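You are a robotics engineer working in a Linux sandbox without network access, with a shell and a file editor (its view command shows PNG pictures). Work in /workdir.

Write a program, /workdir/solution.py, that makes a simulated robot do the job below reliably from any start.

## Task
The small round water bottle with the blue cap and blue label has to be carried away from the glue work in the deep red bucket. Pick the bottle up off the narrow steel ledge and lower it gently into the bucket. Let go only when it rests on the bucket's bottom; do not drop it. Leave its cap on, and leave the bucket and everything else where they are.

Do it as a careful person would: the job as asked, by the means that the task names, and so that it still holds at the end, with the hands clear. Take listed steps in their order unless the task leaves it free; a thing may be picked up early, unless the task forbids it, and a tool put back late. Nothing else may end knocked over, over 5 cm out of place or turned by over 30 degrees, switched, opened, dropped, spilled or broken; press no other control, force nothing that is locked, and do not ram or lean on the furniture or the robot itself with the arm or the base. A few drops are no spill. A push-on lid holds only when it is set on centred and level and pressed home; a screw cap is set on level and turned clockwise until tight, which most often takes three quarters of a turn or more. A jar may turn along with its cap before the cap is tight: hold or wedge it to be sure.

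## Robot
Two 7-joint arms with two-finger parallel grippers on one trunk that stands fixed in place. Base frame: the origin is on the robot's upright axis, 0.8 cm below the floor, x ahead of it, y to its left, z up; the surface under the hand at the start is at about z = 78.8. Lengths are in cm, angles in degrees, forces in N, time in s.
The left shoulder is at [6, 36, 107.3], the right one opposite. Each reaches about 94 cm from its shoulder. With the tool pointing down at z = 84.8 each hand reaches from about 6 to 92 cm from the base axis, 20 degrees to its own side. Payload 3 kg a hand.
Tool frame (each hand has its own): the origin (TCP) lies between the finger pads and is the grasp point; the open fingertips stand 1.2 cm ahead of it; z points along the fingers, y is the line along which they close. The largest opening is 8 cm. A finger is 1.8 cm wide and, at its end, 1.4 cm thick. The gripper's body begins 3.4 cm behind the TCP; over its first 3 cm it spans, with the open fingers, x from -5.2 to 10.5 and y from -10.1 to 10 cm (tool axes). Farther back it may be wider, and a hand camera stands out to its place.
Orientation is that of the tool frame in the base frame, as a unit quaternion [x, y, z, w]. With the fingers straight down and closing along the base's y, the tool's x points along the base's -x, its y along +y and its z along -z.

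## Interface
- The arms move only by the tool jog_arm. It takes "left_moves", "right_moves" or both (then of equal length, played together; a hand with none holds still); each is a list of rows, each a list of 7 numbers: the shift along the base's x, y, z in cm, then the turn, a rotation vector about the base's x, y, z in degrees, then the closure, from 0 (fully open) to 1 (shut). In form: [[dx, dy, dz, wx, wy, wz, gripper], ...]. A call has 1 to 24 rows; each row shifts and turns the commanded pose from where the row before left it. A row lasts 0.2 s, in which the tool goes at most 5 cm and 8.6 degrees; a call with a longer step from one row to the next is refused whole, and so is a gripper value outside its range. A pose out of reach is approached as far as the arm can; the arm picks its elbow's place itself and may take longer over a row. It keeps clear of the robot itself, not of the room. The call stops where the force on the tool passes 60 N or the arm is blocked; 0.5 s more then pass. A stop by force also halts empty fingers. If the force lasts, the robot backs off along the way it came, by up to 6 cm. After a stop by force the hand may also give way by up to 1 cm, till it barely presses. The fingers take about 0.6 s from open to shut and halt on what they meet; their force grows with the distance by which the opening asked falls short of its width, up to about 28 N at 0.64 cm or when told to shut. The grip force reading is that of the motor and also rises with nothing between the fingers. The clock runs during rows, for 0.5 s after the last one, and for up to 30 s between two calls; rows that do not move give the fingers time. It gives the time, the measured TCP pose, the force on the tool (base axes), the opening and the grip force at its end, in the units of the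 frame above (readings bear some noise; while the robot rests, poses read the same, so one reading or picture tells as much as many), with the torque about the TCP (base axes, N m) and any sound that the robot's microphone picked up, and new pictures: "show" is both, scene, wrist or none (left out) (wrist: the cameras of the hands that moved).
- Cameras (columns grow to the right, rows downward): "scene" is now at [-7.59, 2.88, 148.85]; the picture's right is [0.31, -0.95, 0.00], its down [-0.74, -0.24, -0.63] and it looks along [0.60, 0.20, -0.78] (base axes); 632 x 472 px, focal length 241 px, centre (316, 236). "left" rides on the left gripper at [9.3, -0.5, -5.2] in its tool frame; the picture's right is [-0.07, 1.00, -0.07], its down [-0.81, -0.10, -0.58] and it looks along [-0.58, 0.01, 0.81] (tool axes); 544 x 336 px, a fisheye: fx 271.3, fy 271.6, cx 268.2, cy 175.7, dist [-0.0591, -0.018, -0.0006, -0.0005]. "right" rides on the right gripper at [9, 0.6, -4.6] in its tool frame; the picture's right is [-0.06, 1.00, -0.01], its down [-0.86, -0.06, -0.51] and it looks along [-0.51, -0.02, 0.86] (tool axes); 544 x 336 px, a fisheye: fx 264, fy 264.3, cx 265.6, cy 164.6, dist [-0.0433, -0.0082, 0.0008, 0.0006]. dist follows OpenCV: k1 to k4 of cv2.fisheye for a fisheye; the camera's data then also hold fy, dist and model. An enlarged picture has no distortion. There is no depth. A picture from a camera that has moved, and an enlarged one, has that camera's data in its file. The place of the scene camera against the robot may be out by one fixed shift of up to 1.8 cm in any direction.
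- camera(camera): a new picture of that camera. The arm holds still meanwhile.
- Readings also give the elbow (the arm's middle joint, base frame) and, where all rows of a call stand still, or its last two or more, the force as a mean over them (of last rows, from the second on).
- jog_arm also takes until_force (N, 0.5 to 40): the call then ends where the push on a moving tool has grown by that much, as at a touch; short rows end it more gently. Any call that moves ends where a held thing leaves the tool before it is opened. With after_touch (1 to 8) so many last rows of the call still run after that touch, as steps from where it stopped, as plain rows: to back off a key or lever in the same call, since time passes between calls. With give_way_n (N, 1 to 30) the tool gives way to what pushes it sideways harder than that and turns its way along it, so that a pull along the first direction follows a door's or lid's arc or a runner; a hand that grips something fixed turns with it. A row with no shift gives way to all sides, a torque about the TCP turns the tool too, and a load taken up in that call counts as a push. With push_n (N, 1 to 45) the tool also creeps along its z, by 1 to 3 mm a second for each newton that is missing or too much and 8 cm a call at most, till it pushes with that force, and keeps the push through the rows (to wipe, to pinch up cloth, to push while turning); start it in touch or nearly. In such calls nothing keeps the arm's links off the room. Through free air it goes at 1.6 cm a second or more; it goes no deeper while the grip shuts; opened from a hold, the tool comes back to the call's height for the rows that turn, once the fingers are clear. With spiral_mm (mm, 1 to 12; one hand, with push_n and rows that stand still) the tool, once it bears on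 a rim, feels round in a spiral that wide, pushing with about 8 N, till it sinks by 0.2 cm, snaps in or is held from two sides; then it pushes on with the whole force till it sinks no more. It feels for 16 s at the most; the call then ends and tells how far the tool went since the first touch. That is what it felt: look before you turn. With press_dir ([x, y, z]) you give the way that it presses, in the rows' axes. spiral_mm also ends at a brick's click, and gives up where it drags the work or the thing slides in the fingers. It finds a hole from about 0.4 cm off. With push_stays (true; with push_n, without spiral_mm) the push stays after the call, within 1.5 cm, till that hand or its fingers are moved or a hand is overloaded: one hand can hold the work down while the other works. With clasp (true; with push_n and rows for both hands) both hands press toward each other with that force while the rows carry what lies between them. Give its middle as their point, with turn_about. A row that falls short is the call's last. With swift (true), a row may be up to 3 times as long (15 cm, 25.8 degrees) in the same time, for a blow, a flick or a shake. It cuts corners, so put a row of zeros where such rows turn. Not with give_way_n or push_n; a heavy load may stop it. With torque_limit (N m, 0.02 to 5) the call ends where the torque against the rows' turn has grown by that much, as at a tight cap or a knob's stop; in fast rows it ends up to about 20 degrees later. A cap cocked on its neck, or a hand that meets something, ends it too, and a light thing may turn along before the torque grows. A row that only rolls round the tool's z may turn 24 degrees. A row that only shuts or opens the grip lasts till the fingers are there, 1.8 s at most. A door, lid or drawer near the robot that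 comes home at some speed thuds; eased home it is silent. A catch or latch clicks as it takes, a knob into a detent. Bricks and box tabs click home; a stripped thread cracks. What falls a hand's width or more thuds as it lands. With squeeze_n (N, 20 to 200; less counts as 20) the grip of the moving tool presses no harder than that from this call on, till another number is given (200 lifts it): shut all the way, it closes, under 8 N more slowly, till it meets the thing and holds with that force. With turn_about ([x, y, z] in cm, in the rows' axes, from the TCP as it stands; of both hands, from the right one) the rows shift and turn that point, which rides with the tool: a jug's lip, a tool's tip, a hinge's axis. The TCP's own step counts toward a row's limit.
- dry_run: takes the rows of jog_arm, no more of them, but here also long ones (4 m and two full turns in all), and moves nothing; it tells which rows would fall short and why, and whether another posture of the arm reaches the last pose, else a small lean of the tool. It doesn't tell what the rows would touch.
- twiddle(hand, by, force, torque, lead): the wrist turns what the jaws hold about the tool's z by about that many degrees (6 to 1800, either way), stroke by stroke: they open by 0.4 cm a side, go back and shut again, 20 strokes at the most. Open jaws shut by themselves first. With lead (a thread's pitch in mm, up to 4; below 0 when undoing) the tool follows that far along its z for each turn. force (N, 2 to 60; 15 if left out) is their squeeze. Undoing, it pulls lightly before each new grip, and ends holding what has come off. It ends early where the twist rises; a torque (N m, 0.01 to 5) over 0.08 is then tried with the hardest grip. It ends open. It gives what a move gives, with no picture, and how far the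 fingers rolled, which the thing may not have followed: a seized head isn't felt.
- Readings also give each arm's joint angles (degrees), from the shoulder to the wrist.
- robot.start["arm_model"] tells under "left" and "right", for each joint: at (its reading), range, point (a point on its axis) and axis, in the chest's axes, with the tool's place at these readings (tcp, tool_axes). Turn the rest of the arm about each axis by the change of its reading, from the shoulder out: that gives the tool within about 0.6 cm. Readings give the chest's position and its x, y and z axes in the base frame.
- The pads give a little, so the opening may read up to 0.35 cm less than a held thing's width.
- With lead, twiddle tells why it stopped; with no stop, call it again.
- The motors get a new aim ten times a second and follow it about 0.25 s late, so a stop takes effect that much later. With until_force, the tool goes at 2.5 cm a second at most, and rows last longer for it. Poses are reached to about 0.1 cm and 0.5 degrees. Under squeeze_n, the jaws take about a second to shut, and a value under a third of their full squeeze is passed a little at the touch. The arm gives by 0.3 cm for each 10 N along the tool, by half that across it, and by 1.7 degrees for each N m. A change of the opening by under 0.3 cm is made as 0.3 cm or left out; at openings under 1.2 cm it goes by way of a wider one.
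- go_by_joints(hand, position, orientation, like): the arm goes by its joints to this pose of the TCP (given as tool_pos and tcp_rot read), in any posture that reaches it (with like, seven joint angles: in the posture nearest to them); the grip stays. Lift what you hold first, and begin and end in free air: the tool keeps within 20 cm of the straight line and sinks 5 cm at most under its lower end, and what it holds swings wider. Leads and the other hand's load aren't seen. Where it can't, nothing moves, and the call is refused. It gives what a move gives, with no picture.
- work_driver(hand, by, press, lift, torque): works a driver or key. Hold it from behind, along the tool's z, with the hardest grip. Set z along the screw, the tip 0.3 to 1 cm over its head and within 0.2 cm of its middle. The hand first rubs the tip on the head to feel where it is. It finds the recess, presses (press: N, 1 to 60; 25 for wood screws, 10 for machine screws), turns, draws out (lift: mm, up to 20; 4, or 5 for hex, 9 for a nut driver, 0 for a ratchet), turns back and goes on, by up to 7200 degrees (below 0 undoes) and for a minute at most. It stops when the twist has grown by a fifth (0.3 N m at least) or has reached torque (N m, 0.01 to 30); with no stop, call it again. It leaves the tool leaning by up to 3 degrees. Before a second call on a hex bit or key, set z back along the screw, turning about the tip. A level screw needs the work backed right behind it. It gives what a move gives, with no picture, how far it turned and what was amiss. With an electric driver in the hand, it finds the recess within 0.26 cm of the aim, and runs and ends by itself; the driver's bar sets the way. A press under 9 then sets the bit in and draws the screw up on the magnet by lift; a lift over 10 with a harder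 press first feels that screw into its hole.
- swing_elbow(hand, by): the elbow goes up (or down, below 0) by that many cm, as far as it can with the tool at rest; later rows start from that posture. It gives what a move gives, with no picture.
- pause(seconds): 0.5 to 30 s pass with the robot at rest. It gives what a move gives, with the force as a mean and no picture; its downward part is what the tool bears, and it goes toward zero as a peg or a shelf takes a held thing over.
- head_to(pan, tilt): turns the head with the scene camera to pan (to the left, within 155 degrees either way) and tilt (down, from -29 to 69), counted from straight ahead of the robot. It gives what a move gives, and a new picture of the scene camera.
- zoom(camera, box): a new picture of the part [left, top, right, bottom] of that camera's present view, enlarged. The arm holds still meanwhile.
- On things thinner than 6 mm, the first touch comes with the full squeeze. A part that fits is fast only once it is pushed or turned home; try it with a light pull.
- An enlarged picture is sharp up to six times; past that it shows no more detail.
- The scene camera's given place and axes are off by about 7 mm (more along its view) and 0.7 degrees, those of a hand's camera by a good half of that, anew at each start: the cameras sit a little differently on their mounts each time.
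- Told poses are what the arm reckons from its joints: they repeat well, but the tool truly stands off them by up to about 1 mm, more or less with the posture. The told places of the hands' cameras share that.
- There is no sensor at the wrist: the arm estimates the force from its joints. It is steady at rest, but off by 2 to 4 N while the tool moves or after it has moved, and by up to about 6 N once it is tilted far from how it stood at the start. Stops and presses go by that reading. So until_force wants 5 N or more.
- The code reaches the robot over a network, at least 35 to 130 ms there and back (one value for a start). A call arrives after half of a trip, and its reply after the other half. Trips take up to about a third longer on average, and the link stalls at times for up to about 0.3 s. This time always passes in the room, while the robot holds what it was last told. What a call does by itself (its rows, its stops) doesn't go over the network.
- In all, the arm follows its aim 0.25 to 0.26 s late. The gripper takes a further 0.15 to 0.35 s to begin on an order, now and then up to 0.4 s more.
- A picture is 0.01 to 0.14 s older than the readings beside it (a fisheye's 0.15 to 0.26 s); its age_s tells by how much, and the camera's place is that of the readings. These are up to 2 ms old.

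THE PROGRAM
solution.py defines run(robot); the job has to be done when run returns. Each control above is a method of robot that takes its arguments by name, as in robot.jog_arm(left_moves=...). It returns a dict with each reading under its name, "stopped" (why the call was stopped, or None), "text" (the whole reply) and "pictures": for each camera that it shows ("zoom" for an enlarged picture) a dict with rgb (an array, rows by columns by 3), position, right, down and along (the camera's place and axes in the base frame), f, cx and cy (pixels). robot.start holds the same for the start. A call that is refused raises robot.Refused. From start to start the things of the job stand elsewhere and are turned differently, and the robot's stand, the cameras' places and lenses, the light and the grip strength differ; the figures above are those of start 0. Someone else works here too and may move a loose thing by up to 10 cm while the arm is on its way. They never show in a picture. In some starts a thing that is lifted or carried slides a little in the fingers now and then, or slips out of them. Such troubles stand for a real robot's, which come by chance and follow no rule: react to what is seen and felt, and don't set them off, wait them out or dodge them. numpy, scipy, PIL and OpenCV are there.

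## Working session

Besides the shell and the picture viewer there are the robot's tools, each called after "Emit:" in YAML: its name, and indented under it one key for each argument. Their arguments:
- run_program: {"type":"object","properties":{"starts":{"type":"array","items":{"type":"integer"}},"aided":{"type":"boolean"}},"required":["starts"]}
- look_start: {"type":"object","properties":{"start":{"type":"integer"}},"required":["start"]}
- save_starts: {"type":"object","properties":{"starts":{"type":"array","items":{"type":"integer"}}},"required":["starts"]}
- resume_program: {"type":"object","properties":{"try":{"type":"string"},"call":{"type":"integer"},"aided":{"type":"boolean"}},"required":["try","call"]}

Start 0 reads:
t: 0.0
left_tool_pos: [47.88, 24.04, 127.31]
left_tcp_rot: [0.0, 1.0, 0.0, 0.0]
left_ft_force: [0.0, 0.0, 0.0]
left_torque: [0.0, 0.0, 0.0]
left_finger_gap: 8.0
left_finger_force: 0.1
left_joint angles: [5.8, -21.3, 8.0, 111.0, 2.9, 90.1, 13.2]
left_elbow: [2.0, 35.2, 139.7]
right_tool_pos: [59.05, -21.07, 127.16]
right_tcp_rot: [0.0, 1.0, 0.0, 0.0]
right_ft_force: [0.0, 0.0, 0.0]
right_torque: [0.0, 0.0, 0.0]
right_finger_gap: 8.0
right_finger_force: 0.0
right_joint angles: [10.6, -0.3, 5.1, 89.4, 0.0, 91.0, 15.7]
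right_elbow: [13.79, -33.8, 138.9]
chest position: [-0.0, -0.0, 107.3]
chest axes: [[1.0, 0.0001, 0.0], [-0.0001, 1.0, 0.0], [0.0, 0.0, 1.0]]
head pan, tilt: [18.1, 50.9]
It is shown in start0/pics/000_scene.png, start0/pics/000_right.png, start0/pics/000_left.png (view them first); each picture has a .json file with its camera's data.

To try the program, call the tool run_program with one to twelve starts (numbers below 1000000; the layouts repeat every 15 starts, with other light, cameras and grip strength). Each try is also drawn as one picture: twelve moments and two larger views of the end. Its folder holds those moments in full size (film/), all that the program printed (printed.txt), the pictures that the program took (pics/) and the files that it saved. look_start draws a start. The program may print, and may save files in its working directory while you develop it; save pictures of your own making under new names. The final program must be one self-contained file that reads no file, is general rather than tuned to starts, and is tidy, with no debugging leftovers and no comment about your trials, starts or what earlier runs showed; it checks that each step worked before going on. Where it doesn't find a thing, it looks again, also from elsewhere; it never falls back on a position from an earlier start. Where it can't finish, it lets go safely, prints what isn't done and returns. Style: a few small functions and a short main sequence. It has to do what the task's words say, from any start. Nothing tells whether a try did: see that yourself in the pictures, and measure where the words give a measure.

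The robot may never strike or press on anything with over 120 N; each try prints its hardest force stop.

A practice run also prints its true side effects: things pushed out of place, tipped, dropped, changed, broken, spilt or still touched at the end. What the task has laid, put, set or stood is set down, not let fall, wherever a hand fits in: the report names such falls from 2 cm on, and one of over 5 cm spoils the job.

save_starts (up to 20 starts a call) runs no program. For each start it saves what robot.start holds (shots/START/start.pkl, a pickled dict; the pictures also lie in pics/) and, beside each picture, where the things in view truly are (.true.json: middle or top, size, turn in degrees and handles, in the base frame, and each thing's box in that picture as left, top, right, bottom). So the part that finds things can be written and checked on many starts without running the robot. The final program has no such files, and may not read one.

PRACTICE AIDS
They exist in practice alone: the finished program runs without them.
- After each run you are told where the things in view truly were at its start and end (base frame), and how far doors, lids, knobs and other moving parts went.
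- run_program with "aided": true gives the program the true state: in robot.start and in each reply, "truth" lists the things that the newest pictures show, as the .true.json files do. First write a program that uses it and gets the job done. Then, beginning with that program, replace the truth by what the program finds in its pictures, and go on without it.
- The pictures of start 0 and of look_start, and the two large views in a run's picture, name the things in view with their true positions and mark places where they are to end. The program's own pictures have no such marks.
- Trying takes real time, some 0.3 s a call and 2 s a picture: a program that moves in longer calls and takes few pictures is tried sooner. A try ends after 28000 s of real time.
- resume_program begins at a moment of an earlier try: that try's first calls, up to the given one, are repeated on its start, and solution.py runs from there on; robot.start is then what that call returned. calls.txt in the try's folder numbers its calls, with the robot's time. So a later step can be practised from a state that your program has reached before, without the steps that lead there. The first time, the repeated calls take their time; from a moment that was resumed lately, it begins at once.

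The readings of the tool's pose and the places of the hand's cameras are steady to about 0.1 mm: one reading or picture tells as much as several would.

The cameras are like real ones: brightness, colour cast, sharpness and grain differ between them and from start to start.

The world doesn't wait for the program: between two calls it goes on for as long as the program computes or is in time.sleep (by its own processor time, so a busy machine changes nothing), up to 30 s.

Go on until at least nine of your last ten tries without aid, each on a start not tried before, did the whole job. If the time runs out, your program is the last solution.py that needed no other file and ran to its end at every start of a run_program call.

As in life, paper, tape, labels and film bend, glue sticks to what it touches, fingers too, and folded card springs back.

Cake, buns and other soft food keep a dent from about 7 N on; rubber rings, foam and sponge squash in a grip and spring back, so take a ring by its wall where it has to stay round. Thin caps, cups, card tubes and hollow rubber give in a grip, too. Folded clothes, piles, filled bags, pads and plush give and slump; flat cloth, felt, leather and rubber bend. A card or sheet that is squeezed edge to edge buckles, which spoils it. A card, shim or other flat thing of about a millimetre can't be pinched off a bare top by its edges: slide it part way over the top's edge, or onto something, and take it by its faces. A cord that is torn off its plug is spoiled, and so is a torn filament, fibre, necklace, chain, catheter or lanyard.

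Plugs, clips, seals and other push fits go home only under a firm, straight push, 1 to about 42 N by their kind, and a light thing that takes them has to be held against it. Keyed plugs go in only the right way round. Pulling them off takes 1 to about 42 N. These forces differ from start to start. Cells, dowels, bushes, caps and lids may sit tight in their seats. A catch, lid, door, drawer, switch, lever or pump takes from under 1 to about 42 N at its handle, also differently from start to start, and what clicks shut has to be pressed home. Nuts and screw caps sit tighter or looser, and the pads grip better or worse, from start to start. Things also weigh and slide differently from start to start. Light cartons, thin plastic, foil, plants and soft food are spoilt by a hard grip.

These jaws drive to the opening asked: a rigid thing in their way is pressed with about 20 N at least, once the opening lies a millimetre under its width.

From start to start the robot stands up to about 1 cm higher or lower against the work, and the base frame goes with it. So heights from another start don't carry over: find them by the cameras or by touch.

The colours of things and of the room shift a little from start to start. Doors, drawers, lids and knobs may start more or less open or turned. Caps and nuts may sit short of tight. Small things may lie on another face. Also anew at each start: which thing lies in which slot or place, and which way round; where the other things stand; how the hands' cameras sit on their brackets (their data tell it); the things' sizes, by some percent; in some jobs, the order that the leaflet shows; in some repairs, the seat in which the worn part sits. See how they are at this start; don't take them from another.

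```bash
cd /workdir; ls -laR . | head -50; cat start0/pics/*.json
```

```text
.:
total 16
drwxr-xr-x  4 agent agent 4096 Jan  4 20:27 .
drwxr-xr-x 22 root  root  4096 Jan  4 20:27 ..
drwxr-xr-x  2 agent agent 4096 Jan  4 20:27 pics
drwxr-xr-x  3 agent agent 4096 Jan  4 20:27 start0

./pics:
total 8
drwxr-xr-x 2 agent agent 4096 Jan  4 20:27 .
drwxr-xr-x 4 agent agent 4096 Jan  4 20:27 ..

./start0:
total 12
drwxr-xr-x 3 agent agent 4096 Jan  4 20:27 .
drwxr-xr-x 4 agent agent 4096 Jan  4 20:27 ..
drwxr-xr-x 2 agent agent 4096 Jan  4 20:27 pics

./start0/pics:
total 1112
drwxr-xr-x 2 agent agent   4096 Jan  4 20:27 .
drwxr-xr-x 3 agent agent   4096 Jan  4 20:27 ..
-rw-r--r-- 1 agent agent    273 Jan  1  1970 000_left.json
-rw-r--r-- 1 agent agent 292185 Jan  1  1970 000_left.png
-rw-r--r-- 1 agent agent    274 Jan  1  1970 000_right.json
-rw-r--r-- 1 agent agent 305679 Jan  1  1970 000_right.png
-rw-r--r-- 1 agent agent    194 Jan  1  1970 000_scene.json
-rw-r--r-- 1 agent agent 514536 Jan  1  1970 000_scene.png
{"position": [38.48, 23.52, 132.53], "right": [0.0708, 0.9953, 0.0656], "down": [0.8111, -0.0958, 0.5771], "along": [0.5806, 0.0123, -0.814], "f": 271.3, "cx": 268.2, "cy": 175.7, "fy": 271.6, "dist": [-0.0591, -0.018, -0.0006, -0.0005], "model": "fisheye", "age_s": 0.244}{"position": [50.06, -20.33, 131.87], "right": [0.0581, 0.9982, 0.013], "down": [0.8579, -0.0566, 0.5107], "along": [0.5105, -0.0185, -0.8597], "f": 264.0, "cx": 265.6, "cy": 164.6, "fy": 264.3, "dist": [-0.0433, -0.0082, 0.0008, 0.0006], "model": "fisheye", "age_s": 0.215}{"position": [-7.59, 2.88, 148.85], "right": [0.3107, -0.9505, 0.0], "down": [-0.7379, -0.2412, -0.6304], "along": [0.5992, 0.1958, -0.7763], "f": 241.0, "cx": 316.0, "cy": 236.0, "age_s": 0.03}
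```

View /workdir/start0/pics/000_scene.png

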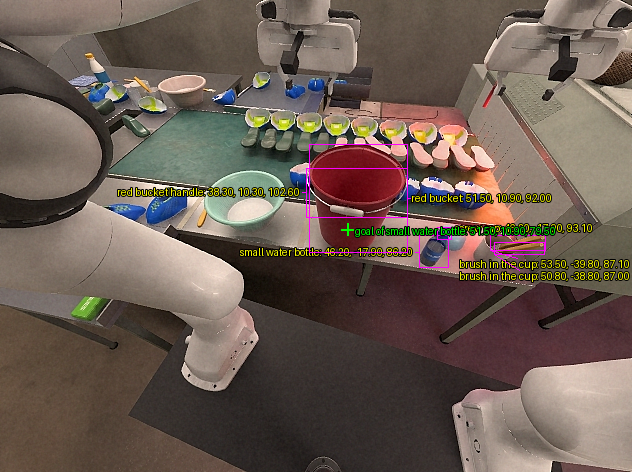

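View /workdir/start0/pics/000_right.png

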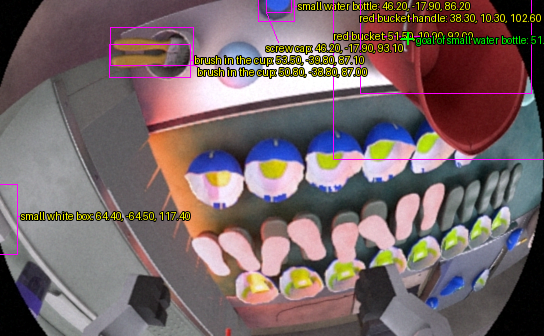

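View /workdir/start0/pics/000_left.png

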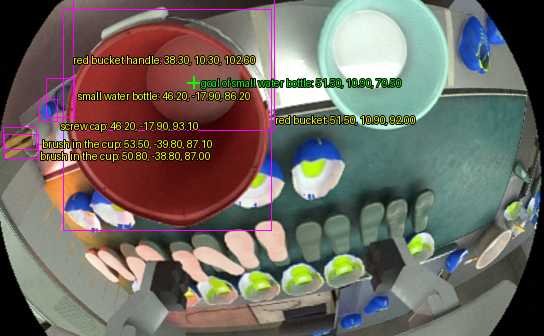

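Emit:
save_starts:
  starts: [0,1,2,3,4,5,6,7,8,9,10,11,12,13,14,15,16,17,18,19]

```text
shots/0: start.pkl, pics/000_scene.true.json, pics/000_right.true.json, pics/000_left.true.json
shots/1: start.pkl, pics/000_scene.true.json, pics/000_right.true.json, pics/000_left.true.json
shots/2: start.pkl, pics/000_scene.true.json, pics/000_right.true.json, pics/000_left.true.json
shots/3: start.pkl, pics/000_scene.true.json, pics/000_right.true.json, pics/000_left.true.json
shots/4: start.pkl, pics/000_scene.true.json, pics/000_right.true.json, pics/000_left.true.json
shots/5: start.pkl, pics/000_scene.true.json, pics/000_right.true.json, pics/000_left.true.json
shots/6: start.pkl, pics/000_scene.true.json, pics/000_right.true.json, pics/000_left.true.json
shots/7: start.pkl, pics/000_scene.true.json, pics/000_right.true.json, pics/000_left.true.json
shots/8: start.pkl, pics/000_scene.true.json, pics/000_right.true.json, pics/000_left.true.json
shots/9: start.pkl, pics/000_scene.true.json, pics/000_right.true.json, pics/000_left.true.json
shots/10: start.pkl, pics/000_scene.true.json, pics/000_right.true.json, pics/000_left.true.json
shots/11: start.pkl, pics/000_scene.true.json, pics/000_right.true.json, pics/000_left.true.json
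shots/12: start.pkl, pics/000_scene.true.json, pics/000_right.true.json, pics/000_left.true.json
shots/13: start.pkl, pics/000_scene.true.json, pics/000_right.true.json, pics/000_left.true.json
shots/14: start.pkl, pics/000_scene.true.json, pics/000_right.true.json, pics/000_left.true.json
shots/15: start.pkl, pics/000_scene.true.json, pics/000_right.true.json, pics/000_left.true.json
shots/16: start.pkl, pics/000_scene.true.json, pics/000_right.true.json, pics/000_left.true.json
shots/17: start.pkl, pics/000_scene.true.json, pics/000_right.true.json, pics/000_left.true.json
shots/18: start.pkl, pics/000_scene.true.json, pics/000_right.true.json, pics/000_left.true.json
shots/19: start.pkl, pics/000_scene.true.json, pics/000_right.true.json, pics/000_left.true.json
```

```bash
cd /workdir; ls -R shots/0; cat shots/0/pics/*.true.json; python3 -c "
import pickle
d=pickle.load(open('shots/0/start.pkl','rb'))
for k,v in d.items():
    if k=='pictures':
        for c,p in v.items(): print(c,{a:(b if a!='rgb' else b.shape) for a,b in p.items()})
    else: print(k,repr(v))
"
```

```text
shots/0:
pics
start.pkl

shots/0/pics:
000_left.json
000_left.png
000_left.true.json
000_right.json
000_right.png
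000_right.true.json
000_scene.json
000_scene.png
000_scene.true.json
{"time_s": 0.0, "things": [{"name": "small water bottle", "centre": [46.2, -17.9, 86.2], "size": [5.6, 5.6, 14.8], "yaw": -91.0, "tilt": 0, "foot_top_z": [78.8, 93.6], "box": [46, 78, 74, 117]}, {"name": "red bucket", "centre": [51.5, 10.9, 92.0], "size": [28.0, 27.6, 26.5], "yaw": -87.0, "tilt": 0, "foot_top_z": [78.8, 105.3], "box": [63, 9, 271, 230]}, {"name": "red bucket handle", "centre": [38.3, 10.3, 102.6], "handles": [[37.0, 10.2, 102.5]], "moves": "turns", "axis": [0.05, -1.0, 0.0], "pivot": [51.5, 10.9, 103.3], "now": 93.0, "shut_open": [93.0, -93.0], "box": [73, -4, 274, 130]}, {"name": "screw cap", "centre": [46.2, -17.9, 93.1], "size": [3.4, 3.4, 1.6], "yaw": -91.0, "tilt": 0, "foot_top_z": [92.3, 93.9], "box": [39, 99, 57, 121]}, {"name": "brush in the cup", "centre": [53.5, -39.8, 87.1], "size": [17.7, 2.8, 1.2], "yaw": 65.0, "tilt": 60, "foot_top_z": [79.1, 95.0], "box": [4, 134, 38, 158]}, {"name": "brush in the cup", "centre": [50.8, -38.8, 87.0], "size": [17.7, 2.8, 1.2], "yaw": 66.0, "tilt": 58, "foot_top_z": [79.1, 94.9], "box": [3, 127, 36, 149]}, {"name": "small white box", "centre": [64.4, -64.5, 117.4], "size": [6.6, 9.4, 3.3], "yaw": 106.0, "tilt": 0, "foot_top_z": [115.8, 119.1]}]}{"time_s": 0.0, "things": [{"name": "small water bottle", "centre": [46.2, -17.9, 86.2], "size": [5.6, 5.6, 14.8], "yaw": -91.0, "tilt": 0, "foot_top_z": [78.8, 93.6], "box": [258, -12, 294, 21]}, {"name": "red bucket", "centre": [51.5, 10.9, 92.0], "size": [28.0, 27.6, 26.5], "yaw": -87.0, "tilt": 0, "foot_top_z": [78.8, 105.3], "box": [333, -83, 545, 159]}, {"name": "red bucket handle", "centre": [38.3, 10.3, 102.6], "handles": [[37.0, 10.2, 102.5]], "moves": "turns", "axis": [0.05, -1.0, 0.0], "pivot":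 [51.5, 10.9, 103.3], "now": 93.0, "shut_open": [93.0, -93.0], "box": [360, -81, 531, 93]}, {"name": "screw cap", "centre": [46.2, -17.9, 93.1], "size": [3.4, 3.4, 1.6], "yaw": -91.0, "tilt": 0, "foot_top_z": [92.3, 93.9], "box": [266, -11, 291, 12]}, {"name": "brush in the cup", "centre": [53.5, -39.8, 87.1], "size": [17.7, 2.8, 1.2], "yaw": 65.0, "tilt": 60, "foot_top_z": [79.1, 95.0], "box": [109, 44, 190, 77]}, {"name": "brush in the cup", "centre": [50.8, -38.8, 87.0], "size": [17.7, 2.8, 1.2], "yaw": 66.0, "tilt": 58, "foot_top_z": [79.1, 94.9], "box": [110, 27, 193, 65]}, {"name": "small white box", "centre": [64.4, -64.5, 117.4], "size": [6.6, 9.4, 3.3], "yaw": 106.0, "tilt": 0, "foot_top_z": [115.8, 119.1], "box": [-14, 184, 17, 254]}]}{"time_s": 0.0, "things": [{"name": "small water bottle", "centre": [46.2, -17.9, 86.2], "size": [5.6, 5.6, 14.8], "yaw": -91.0, "tilt": 0, "foot_top_z": [78.8, 93.6], "box": [419, 235, 448, 267]}, {"name": "red bucket", "centre": [51.5, 10.9, 92.0], "size": [28.0, 27.6, 26.5], "yaw": -87.0, "tilt": 0, "foot_top_z": [78.8, 105.3], "box": [309, 144, 407, 252]}, {"name": "red bucket handle", "centre": [38.3, 10.3, 102.6], "handles": [[37.0, 10.2, 102.5]], "moves": "turns", "axis": [0.05, -1.0, 0.0], "pivot": [51.5, 10.9, 103.3], "now": 93.0, "shut_open": [93.0, -93.0], "box": [306, 168, 407, 217]}, {"name": "screw cap", "centre": [46.2, -17.9, 93.1], "size": [3.4, 3.4, 1.6], "yaw": -91.0, "tilt": 0, "foot_top_z": [92.3, 93.9], "box": [437, 227, 451, 239]}, {"name": "brush in the cup", "centre": [53.5, -39.8, 87.1], "size": [17.7, 2.8, 1.2], "yaw": 65.0, "tilt": 60, "foot_top_z": [79.1, 95.0], "box": [490, 235, 545, 250]}, {"name": "brush in the cup", "centre": [50.8, -38.8, 87.0], "size": [17.7, 2.8, 1.2], "yaw": 66.0, "tilt": 58, "foot_top_z":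 [79.1, 94.9], "box": [494, 242, 544, 254]}, {"name": "small white box", "centre": [64.4, -64.5, 117.4], "size": [6.6, 9.4, 3.3], "yaw": 106.0, "tilt": 0, "foot_top_z": [115.8, 119.1]}]}stopped None
text 't: 0.0\nleft_tool_pos: [47.88, 24.04, 127.31]\nleft_tcp_rot: [0.0, 1.0, 0.0, 0.0]\nleft_ft_force: [0.0, 0.0, 0.0]\nleft_torque: [0.0, 0.0, 0.0]\nleft_finger_gap: 8.0\nleft_finger_force: 0.1\nleft_joint angles: [5.8, -21.3, 8.0, 111.0, 2.9, 90.1, 13.2]\nleft_elbow: [2.0, 35.2, 139.7]\nright_tool_pos: [59.05, -21.07, 127.16]\nright_tcp_rot: [0.0, 1.0, 0.0, 0.0]\nright_ft_force: [0.0, 0.0, 0.0]\nright_torque: [0.0, 0.0, 0.0]\nright_finger_gap: 8.0\nright_finger_force: 0.0\nright_joint angles: [10.6, -0.3, 5.1, 89.4, 0.0, 91.0, 15.7]\nright_elbow: [13.79, -33.8, 138.9]\nchest position: [-0.0, -0.0, 107.3]\nchest axes: [[1.0, 0.0001, 0.0], [-0.0001, 1.0, 0.0], [0.0, 0.0, 1.0]]\nhead pan, tilt: [18.1, 50.9]'
t 0.0
left_tool_pos [47.88, 24.04, 127.31]
left_tcp_rot [0.0, 1.0, 0.0, 0.0]
left_ft_force [0.0, 0.0, 0.0]
left_torque [0.0, 0.0, 0.0]
left_finger_gap 8.0
left_finger_force 0.1
left_joint angles [5.8, -21.3, 8.0, 111.0, 2.9, 90.1, 13.2]
left_elbow [2.0, 35.2, 139.7]
right_tool_pos [59.05, -21.07, 127.16]
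right_tcp_rot [0.0, 1.0, 0.0, 0.0]
right_ft_force [0.0, 0.0, 0.0]
right_torque [0.0, 0.0, 0.0]
right_finger_gap 8.0
right_finger_force 0.0
right_joint angles [10.6, -0.3, 5.1, 89.4, 0.0, 91.0, 15.7]
right_elbow [13.79, -33.8, 138.9]
chest position [-0.0, -0.0, 107.3]
chest axes [[1.0, 0.0001, 0.0], [-0.0001, 1.0, 0.0], [0.0, 0.0, 1.0]]
head pan, tilt [18.1, 50.9]
scene {'position': array([ -7.59,   2.88, 148.85]), 'right': array([ 0.3107, -0.9505,  0.    ]), 'down': array([-0.7379, -0.2412, -0.6304]), 'along': array([ 0.5992,  0.1958, -0.7763]), 'f': 241.0, 'cx': 316.0, 'cy': 236.0, 'age_s': 0.03, 'rgb': (472, 632, 3)}
right {'position': array([ 50.06, -20.33, 131.87]), 'right': array([0.0581, 0.9982, 0.013 ]), 'down': array([ 0.8579, -0.0566,  0.5107]), 'along': array([ 0.5105, -0.0185, -0.8597]), 'f': 264.0, 'cx': 265.6, 'cy': 164.6, 'fy': 264.3, 'dist': array([-0.0433, -0.0082,  0.0008,  0.0006]), 'model': 'fisheye', 'age_s': 0.215, 'rgb': (336, 544, 3)}
left {'position': array([ 38.48,  23.52, 132.53]), 'right': array([0.0708, 0.9953, 0.0656]), 'down': array([ 0.8111, -0.0958,  0.5771]), 'along': array([ 0.5806,  0.0123, -0.814 ]), 'f': 271.3, 'cx': 268.2, 'cy': 175.7, 'fy': 271.6, 'dist': array([-0.0591, -0.018 , -0.0006, -0.0005]), 'model': 'fisheye', 'age_s': 0.244, 'rgb': (336, 544, 3)}
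arm_model {'left': {'at': [5.77, -21.32, 8.0, 111.01, 2.9, 90.12, 13.25], 'range': [[-164.0, 164.0], [-99.0, 99.0], [-164.0, 164.0], [6.0, 174.0], [-164.0, 164.0], [-33.0, 179.0], [-209.0, 119.0]], 'point': [[6.0, 36.0, 0.0], [6.0, 36.0, 0.0], [-5.43, 37.15, 29.44], [2.03, 35.25, 32.41], [39.3, 26.05, 40.72], [39.3, 26.05, 40.72], [47.86, 24.04, 30.02]], 'axis': [[0.0, 0.0, -1.0], [0.1005, 0.9949, 0.0], [0.3617, -0.0366, -0.9316], [0.2285, 0.9722, 0.0506], [-0.9734, 0.2289, -0.002], [0.2289, 0.9734, 0.0], [0.0002, 0.0, 1.0]], 'slides': [False, False, False, False, False, False, False], 'tcp': [47.86, 24.04, 20.02], 'tool_axes': [[-1.0, -0.0002, 0.0002], [-0.0002, 1.0, 0.0], [-0.0002, 0.0, -1.0]]}, 'right': {'at': [10.57, -0.34, 5.14, 89.37, 0.02, 90.97, 15.68], 'range': [[-164.0, 164.0], [-99.0, 99.0], [-164.0, 164.0], [6.0, 174.0], [-164.0, 164.0], [-33.0, 179.0], [-209.0, 119.0]], 'point': [[6.0, -36.0, 0.0], [6.0, -36.0, 0.0], [5.81, -36.03, 31.6], [13.76, -33.8, 31.65], [50.58, -23.43, 40.55], [50.58, -23.43, 40.55], [59.05, -21.05, 29.85]], 'axis': [[0.0, 0.0, 1.0], [-0.1835, 0.983, 0.0], [-0.0059, -0.0011, 1.0], [-0.2709, 0.9626, -0.0005], [0.9625, 0.2708, 0.0169], [-0.2709, 0.9626, -0.0002], [0.0001, -0.0002, -1.0]], 'slides': [False, False, False, False, False, False, False], 'tcp': [59.05, -21.05, 19.85], 'tool_axes': [[-1.0, -0.0006, -0.0001], [-0.0006, 1.0, -0.0002], [0.0001, -0.0002, -1.0]]}}
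```

```bash
cd /workdir; cat > summ.py <<'E'
import pickle,json,sys,glob
import numpy as np
for s in range(20):
    d=pickle.load(open(f'shots/{s}/start.pkl','rb'))
    T={}
    for c in ['scene','left','right']:
        for t in json.load(open(f'shots/{s}/pics/000_{c}.true.json'))['things']:
            T[(t['name'],tuple(t['centre']))]=t
    print(s,'L',d['left_tool_pos'],'R',d['right_tool_pos'],d['head pan, tilt'],d['pictures']['scene']['position'],d['pictures']['scene']['f'],d['pictures']['scene']['rgb'].shape,d['chest position'])
    for k,t in T.items():
        print('    ',t['name'],t['centre'],t.get('size'),t.get('yaw'),t.get('foot_top_z'),t.get('now'))
E
python3 summ.py
python3 -c "
from PIL import Image
for k in range(2):
    W=Image.new('RGB',(632*3,472*3))
    for i in range(9):
        W.paste(Image.open(f'shots/{k*9+i}/pics/000_scene.png'),((i%3)*632,(i//3)*472))
    W.save(f'm{k}.png')
"
```

```text
0 L [47.88, 24.04, 127.31] R [59.05, -21.07, 127.16] [18.1, 50.9] [ -7.59   2.88 148.85] 241.0 (472, 632, 3) [-0.0, -0.0, 107.3]
     small water bottle [46.2, -17.9, 86.2] [5.6, 5.6, 14.8] -91.0 [78.8, 93.6] None
     red bucket [51.5, 10.9, 92.0] [28.0, 27.6, 26.5] -87.0 [78.8, 105.3] None
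     red bucket handle [38.3, 10.3, 102.6] None None None 93.0
     screw cap [46.2, -17.9, 93.1] [3.4, 3.4, 1.6] -91.0 [92.3, 93.9] None
     brush in the cup [53.5, -39.8, 87.1] [17.7, 2.8, 1.2] 65.0 [79.1, 95.0] None
     brush in the cup [50.8, -38.8, 87.0] [17.7, 2.8, 1.2] 66.0 [79.1, 94.9] None
     small white box [64.4, -64.5, 117.4] [6.6, 9.4, 3.3] 106.0 [115.8, 119.1] None
1 L [47.55, 24.54, 129.34] R [49.92, -14.1, 131.67] [17.8, 44.6] [ -6.85   3.07 149.93] 241.1 (472, 632, 3) [0.01, -0.0, 107.29]
     small water bottle [43.1, -12.1, 85.9] [5.6, 5.6, 14.8] -165.0 [78.5, 93.3] None
     red bucket [48.1, 11.3, 91.7] [28.0, 27.6, 26.5] 92.0 [78.5, 105.0] None
     red bucket handle [61.4, 11.7, 102.3] None None None 93.0
     screw cap [43.1, -12.1, 92.8] [3.4, 3.4, 1.6] -165.0 [92.0, 93.6] None
2 L [44.3, 19.85, 135.31] R [46.44, -14.1, 132.42] [-3.2, 39.2] [ -5.83  -0.59 150.91] 274.3 (472, 632, 3) [-0.01, 0.01, 107.3]
     small water bottle [65.5, -7.0, 84.4] [5.6, 5.6, 14.8] 132.0 [77.0, 91.8] None
     red bucket [54.0, 12.4, 90.3] [28.0, 27.6, 26.5] 94.0 [77.0, 103.5] None
     red bucket handle [67.2, 13.3, 100.8] None None None 93.0
3 L [52.36, 29.61, 126.81] R [47.48, -10.01, 126.15] [21.7, 48.2] [ -7.47   3.56 149.3 ] 285.2 (472, 632, 3) [0.01, -0.0, 107.29]
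     small water bottle [63.8, -5.0, 85.4] [5.6, 5.6, 14.8] -159.0 [78.0, 92.8] None
     red bucket [54.7, 15.9, 91.2] [28.0, 27.6, 26.5] 91.0 [78.0, 104.5] None
     red bucket handle [68.0, 16.1, 101.8] None None None 93.0
     screw cap [63.8, -5.0, 92.3] [3.4, 3.4, 1.6] -159.0 [91.5, 93.1] None
4 L [45.09, 17.84, 132.79] R [54.19, -17.2, 126.3] [-5.4, 37.4] [ -5.71  -1.01 151.22] 321.9 (472, 632, 3) [-0.0, 0.0, 107.32]
     small water bottle [48.2, -13.4, 85.7] [5.6, 5.6, 14.8] 0.0 [78.3, 93.1] None
     red bucket [55.6, 6.7, 91.5] [28.0, 27.6, 26.5] 86.0 [78.3, 104.8] None
     screw cap [48.2, -13.4, 92.6] [3.4, 3.4, 1.6] 0.0 [91.8, 93.4] None
     red bucket handle [68.8, 5.7, 102.1] None None None 93.0
     brush in the cup [56.2, -37.2, 86.5] [17.7, 2.8, 1.2] 18.0 [78.6, 94.4] None
5 L [55.18, 20.86, 131.37] R [51.49, -24.49, 134.74] [10.7, 41.2] [ -6.2    1.92 150.53] 283.1 (472, 632, 3) [0.01, -0.01, 107.29]
     small water bottle [47.7, -17.9, 86.1] [5.6, 5.6, 14.8] 89.0 [78.7, 93.5] None
     red bucket [52.3, 4.6, 91.9] [28.0, 27.6, 26.5] 84.0 [78.7, 105.2] None
     red bucket handle [65.5, 3.2, 102.5] None None None 93.0
     screw cap [47.7, -17.9, 93.0] [3.4, 3.4, 1.6] 89.0 [92.2, 93.8] None
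6 L [50.55, 30.92, 127.01] R [54.62, -22.53, 132.92] [-2.9, 46.1] [ -6.55  -0.49 149.67] 311.7 (472, 632, 3) [0.01, -0.02, 107.3]
     small water bottle [54.6, -12.3, 86.3] [5.6, 5.6, 14.8] 100.0 [78.9, 93.7] None
     red bucket [52.8, 12.2, 92.1] [28.0, 27.6, 26.5] 95.0 [78.9, 105.4] None
     red bucket handle [66.0, 13.3, 102.7] None None None 93.0
     screw cap [54.6, -12.3, 93.2] [3.4, 3.4, 1.6] 100.0 [92.4, 94.0] None
7 L [42.27, 23.84, 135.44] R [45.4, -17.07, 129.34] [8.6, 42.0] [ -6.21   1.54 150.38] 251.1 (472, 632, 3) [-0.01, -0.0, 107.3]
     small water bottle [49.8, -8.0, 85.8] [5.6, 5.6, 14.8] 22.0 [78.4, 93.2] None
     red bucket [48.0, 13.8, 91.7] [28.0, 27.6, 26.5] 91.0 [78.4, 104.9] None
     screw cap [49.8, -8.0, 92.8] [3.4, 3.4, 1.6] 22.0 [92.0, 93.6] None
     red bucket handle [61.3, 13.9, 102.2] None None None 93.0
8 L [46.01, 32.54, 132.39] R [47.96, -7.09, 131.4] [19.0, 38.4] [ -6.32   3.48 151.05] 246.2 (472, 632, 3) [0.02, 0.0, 107.3]
     small water bottle [45.0, -2.3, 86.2] [5.6, 5.6, 14.8] 18.0 [78.8, 93.6] None
     red bucket [49.4, 18.4, 92.1] [28.0, 27.6, 26.5] 95.0 [78.8, 105.3] None
     red bucket handle [62.6, 19.5, 102.7] None None None 93.0
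     screw cap [45.0, -2.3, 93.2] [3.4, 3.4, 1.6] 18.0 [92.4, 94.0] None
9 L [47.08, 29.58, 136.12] R [50.29, -18.54, 136.39] [17.4, 43.1] [ -6.67   3.05 150.2 ] 319.3 (472, 632, 3) [-0.02, 0.01, 107.29]
     small water bottle [46.6, -7.9, 86.0] [5.6, 5.6, 14.8] -132.0 [78.6, 93.4] None
     red bucket [53.2, 11.4, 91.9] [28.0, 27.6, 26.5] 87.0 [78.6, 105.1] None
     red bucket handle [66.4, 10.8, 102.4] None None None 93.0
     screw cap [46.6, -7.9, 93.0] [3.4, 3.4, 1.6] -132.0 [92.2, 93.8] None
10 L [48.56, 26.19, 126.53] R [54.09, -26.14, 130.25] [-3.5, 50.1] [ -7.05  -0.57 148.99] 316.1 (472, 632, 3) [-0.01, 0.01, 107.31]
     small water bottle [47.6, -13.1, 85.2] [5.6, 5.6, 14.8] -3.0 [77.8, 92.6] None
     red bucket [51.8, 9.4, 91.1] [28.0, 27.6, 26.5] 87.0 [77.8, 104.3] None
     red bucket handle [65.0, 8.6, 101.7] None None None 93.0
     screw cap [47.6, -13.1, 92.2] [3.4, 3.4, 1.6] -3.0 [91.4, 93.0] None
11 L [47.42, 10.31, 126.51] R [46.09, -23.15, 131.41] [-4.8, 48.3] [ -6.84  -0.81 149.29] 320.1 (472, 632, 3) [-0.01, -0.0, 107.29]
     small water bottle [49.2, -21.4, 85.3] [5.6, 5.6, 14.8] 74.0 [77.9, 92.7] None
     red bucket [57.0, -0.8, 91.1] [28.0, 27.6, 26.5] 83.0 [77.9, 104.4] None
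     red bucket handle [70.2, -2.4, 101.7] None None None 93.0
     screw cap [49.2, -21.4, 92.2] [3.4, 3.4, 1.6] 74.0 [91.4, 93.0] None
12 L [53.74, 30.47, 126.37] R [51.12, -16.55, 130.22] [20.5, 50.3] [ -7.65   3.27 148.96] 253.7 (472, 632, 3) [-0.0, -0.0, 107.31]
     small water bottle [59.4, -13.1, 84.5] [5.6, 5.6, 14.8] -152.0 [77.1, 91.9] None
     red bucket [54.5, 8.7, 90.3] [28.0, 27.6, 26.5] 86.0 [77.1, 103.6] None
     red bucket handle [67.7, 7.8, 100.9] None None None 93.0
     screw cap [59.4, -13.1, 91.4] [3.4, 3.4, 1.6] -152.0 [90.6, 92.2] None
13 L [54.06, 34.92, 131.43] R [47.28, -10.84, 130.53] [4.5, 41.0] [ -6.03   0.81 150.57] 291.9 (472, 632, 3) [0.0, 0.0, 107.3]
     small water bottle [50.9, -7.0, 86.1] [5.6, 5.6, 14.8] -43.0 [78.7, 93.5] None
     red bucket [51.1, 14.0, 91.9] [28.0, 27.6, 26.5] 87.0 [78.7, 105.2] None
     screw cap [50.9, -7.0, 93.0] [3.4, 3.4, 1.6] -43.0 [92.2, 93.8] None
     red bucket handle [64.4, 13.2, 102.5] None None None 93.0
14 L [56.85, 39.82, 130.57] R [48.4, -2.91, 127.87] [8.1, 44.3] [ -6.44   1.43 149.98] 256.9 (472, 632, 3) [0.01, -0.01, 107.31]
     small water bottle [42.0, -3.3, 84.4] [5.6, 5.6, 14.8] 62.0 [77.0, 91.8] None
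     red bucket [45.9, 19.1, 90.3] [28.0, 27.6, 26.5] 94.0 [77.0, 103.5] None
     red bucket handle [59.2, 20.0, 100.8] None None None 93.0
     screw cap [42.0, -3.3, 91.4] [3.4, 3.4, 1.6] 62.0 [90.6, 92.2] None
15 L [44.43, 19.42, 132.04] R [46.7, -13.17, 131.14] [-1.4, 50.2] [ -7.05  -0.23 148.97] 257.0 (472, 632, 3) [-0.0, 0.01, 107.3]
     small water bottle [46.2, -17.9, 86.2] [5.6, 5.6, 14.8] -91.0 [78.8, 93.6] None
     red bucket [51.5, 10.9, 92.0] [28.0, 27.6, 26.5] -87.0 [78.8, 105.3] None
     red bucket handle [38.3, 10.3, 102.6] None None None 93.0
     screw cap [46.2, -17.9, 93.1] [3.4, 3.4, 1.6] -91.0 [92.3, 93.9] None
16 L [60.67, 27.86, 130.49] R [54.02, -12.68, 127.09] [0.2, 51.7] [-7.2400e+00  3.0000e-02  1.4873e+02] 248.2 (472, 632, 3) [0.02, -0.01, 107.31]
     small water bottle [43.1, -12.1, 85.9] [5.6, 5.6, 14.8] -165.0 [78.5, 93.3] None
     red bucket [48.1, 11.3, 91.7] [28.0, 27.6, 26.5] 92.0 [78.5, 105.0] None
     red bucket handle [61.4, 11.7, 102.3] None None None 93.0
     screw cap [43.1, -12.1, 92.8] [3.4, 3.4, 1.6] -165.0 [92.0, 93.6] None
17 L [55.86, 30.43, 130.17] R [52.03, -19.66, 127.54] [-0.1, 44.7] [-6.3800e+00 -1.0000e-02  1.4991e+02] 288.2 (472, 632, 3) [0.0, 0.0, 107.29]
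     small water bottle [65.5, -7.0, 84.4] [5.6, 5.6, 14.8] 132.0 [77.0, 91.8] None
     red bucket [54.0, 12.4, 90.3] [28.0, 27.6, 26.5] 94.0 [77.0, 103.5] None
     red bucket handle [67.2, 13.3, 100.8] None None None 93.0
     screw cap [65.5, -7.0, 91.4] [3.4, 3.4, 1.6] 132.0 [90.6, 92.2] None
18 L [44.11, 32.11, 133.08] R [49.96, -17.05, 136.37] [2.9, 45.7] [ -6.51   0.5  149.73] 310.0 (472, 632, 3) [0.0, 0.0, 107.29]
     small water bottle [63.8, -5.0, 85.4] [5.6, 5.6, 14.8] -159.0 [78.0, 92.8] None
     red bucket [54.7, 15.9, 91.2] [28.0, 27.6, 26.5] 91.0 [78.0, 104.5] None
     red bucket handle [68.0, 16.1, 101.8] None None None 93.0
19 L [55.67, 24.79, 127.08] R [55.46, -22.6, 130.86] [5.0, 44.4] [ -6.39   0.88 149.97] 267.1 (472, 632, 3) [0.01, -0.0, 107.29]
     small water bottle [48.2, -13.3, 85.7] [5.6, 5.6, 14.8] 0.0 [78.3, 93.1] None
     red bucket [55.6, 6.7, 91.5] [28.0, 27.6, 26.5] 86.0 [78.3, 104.8] None
     red bucket handle [68.8, 5.7, 102.1] None None None 93.0
     screw cap [48.2, -13.3, 92.6] [3.4, 3.4, 1.6] 0.0 [91.8, 93.4] None
```

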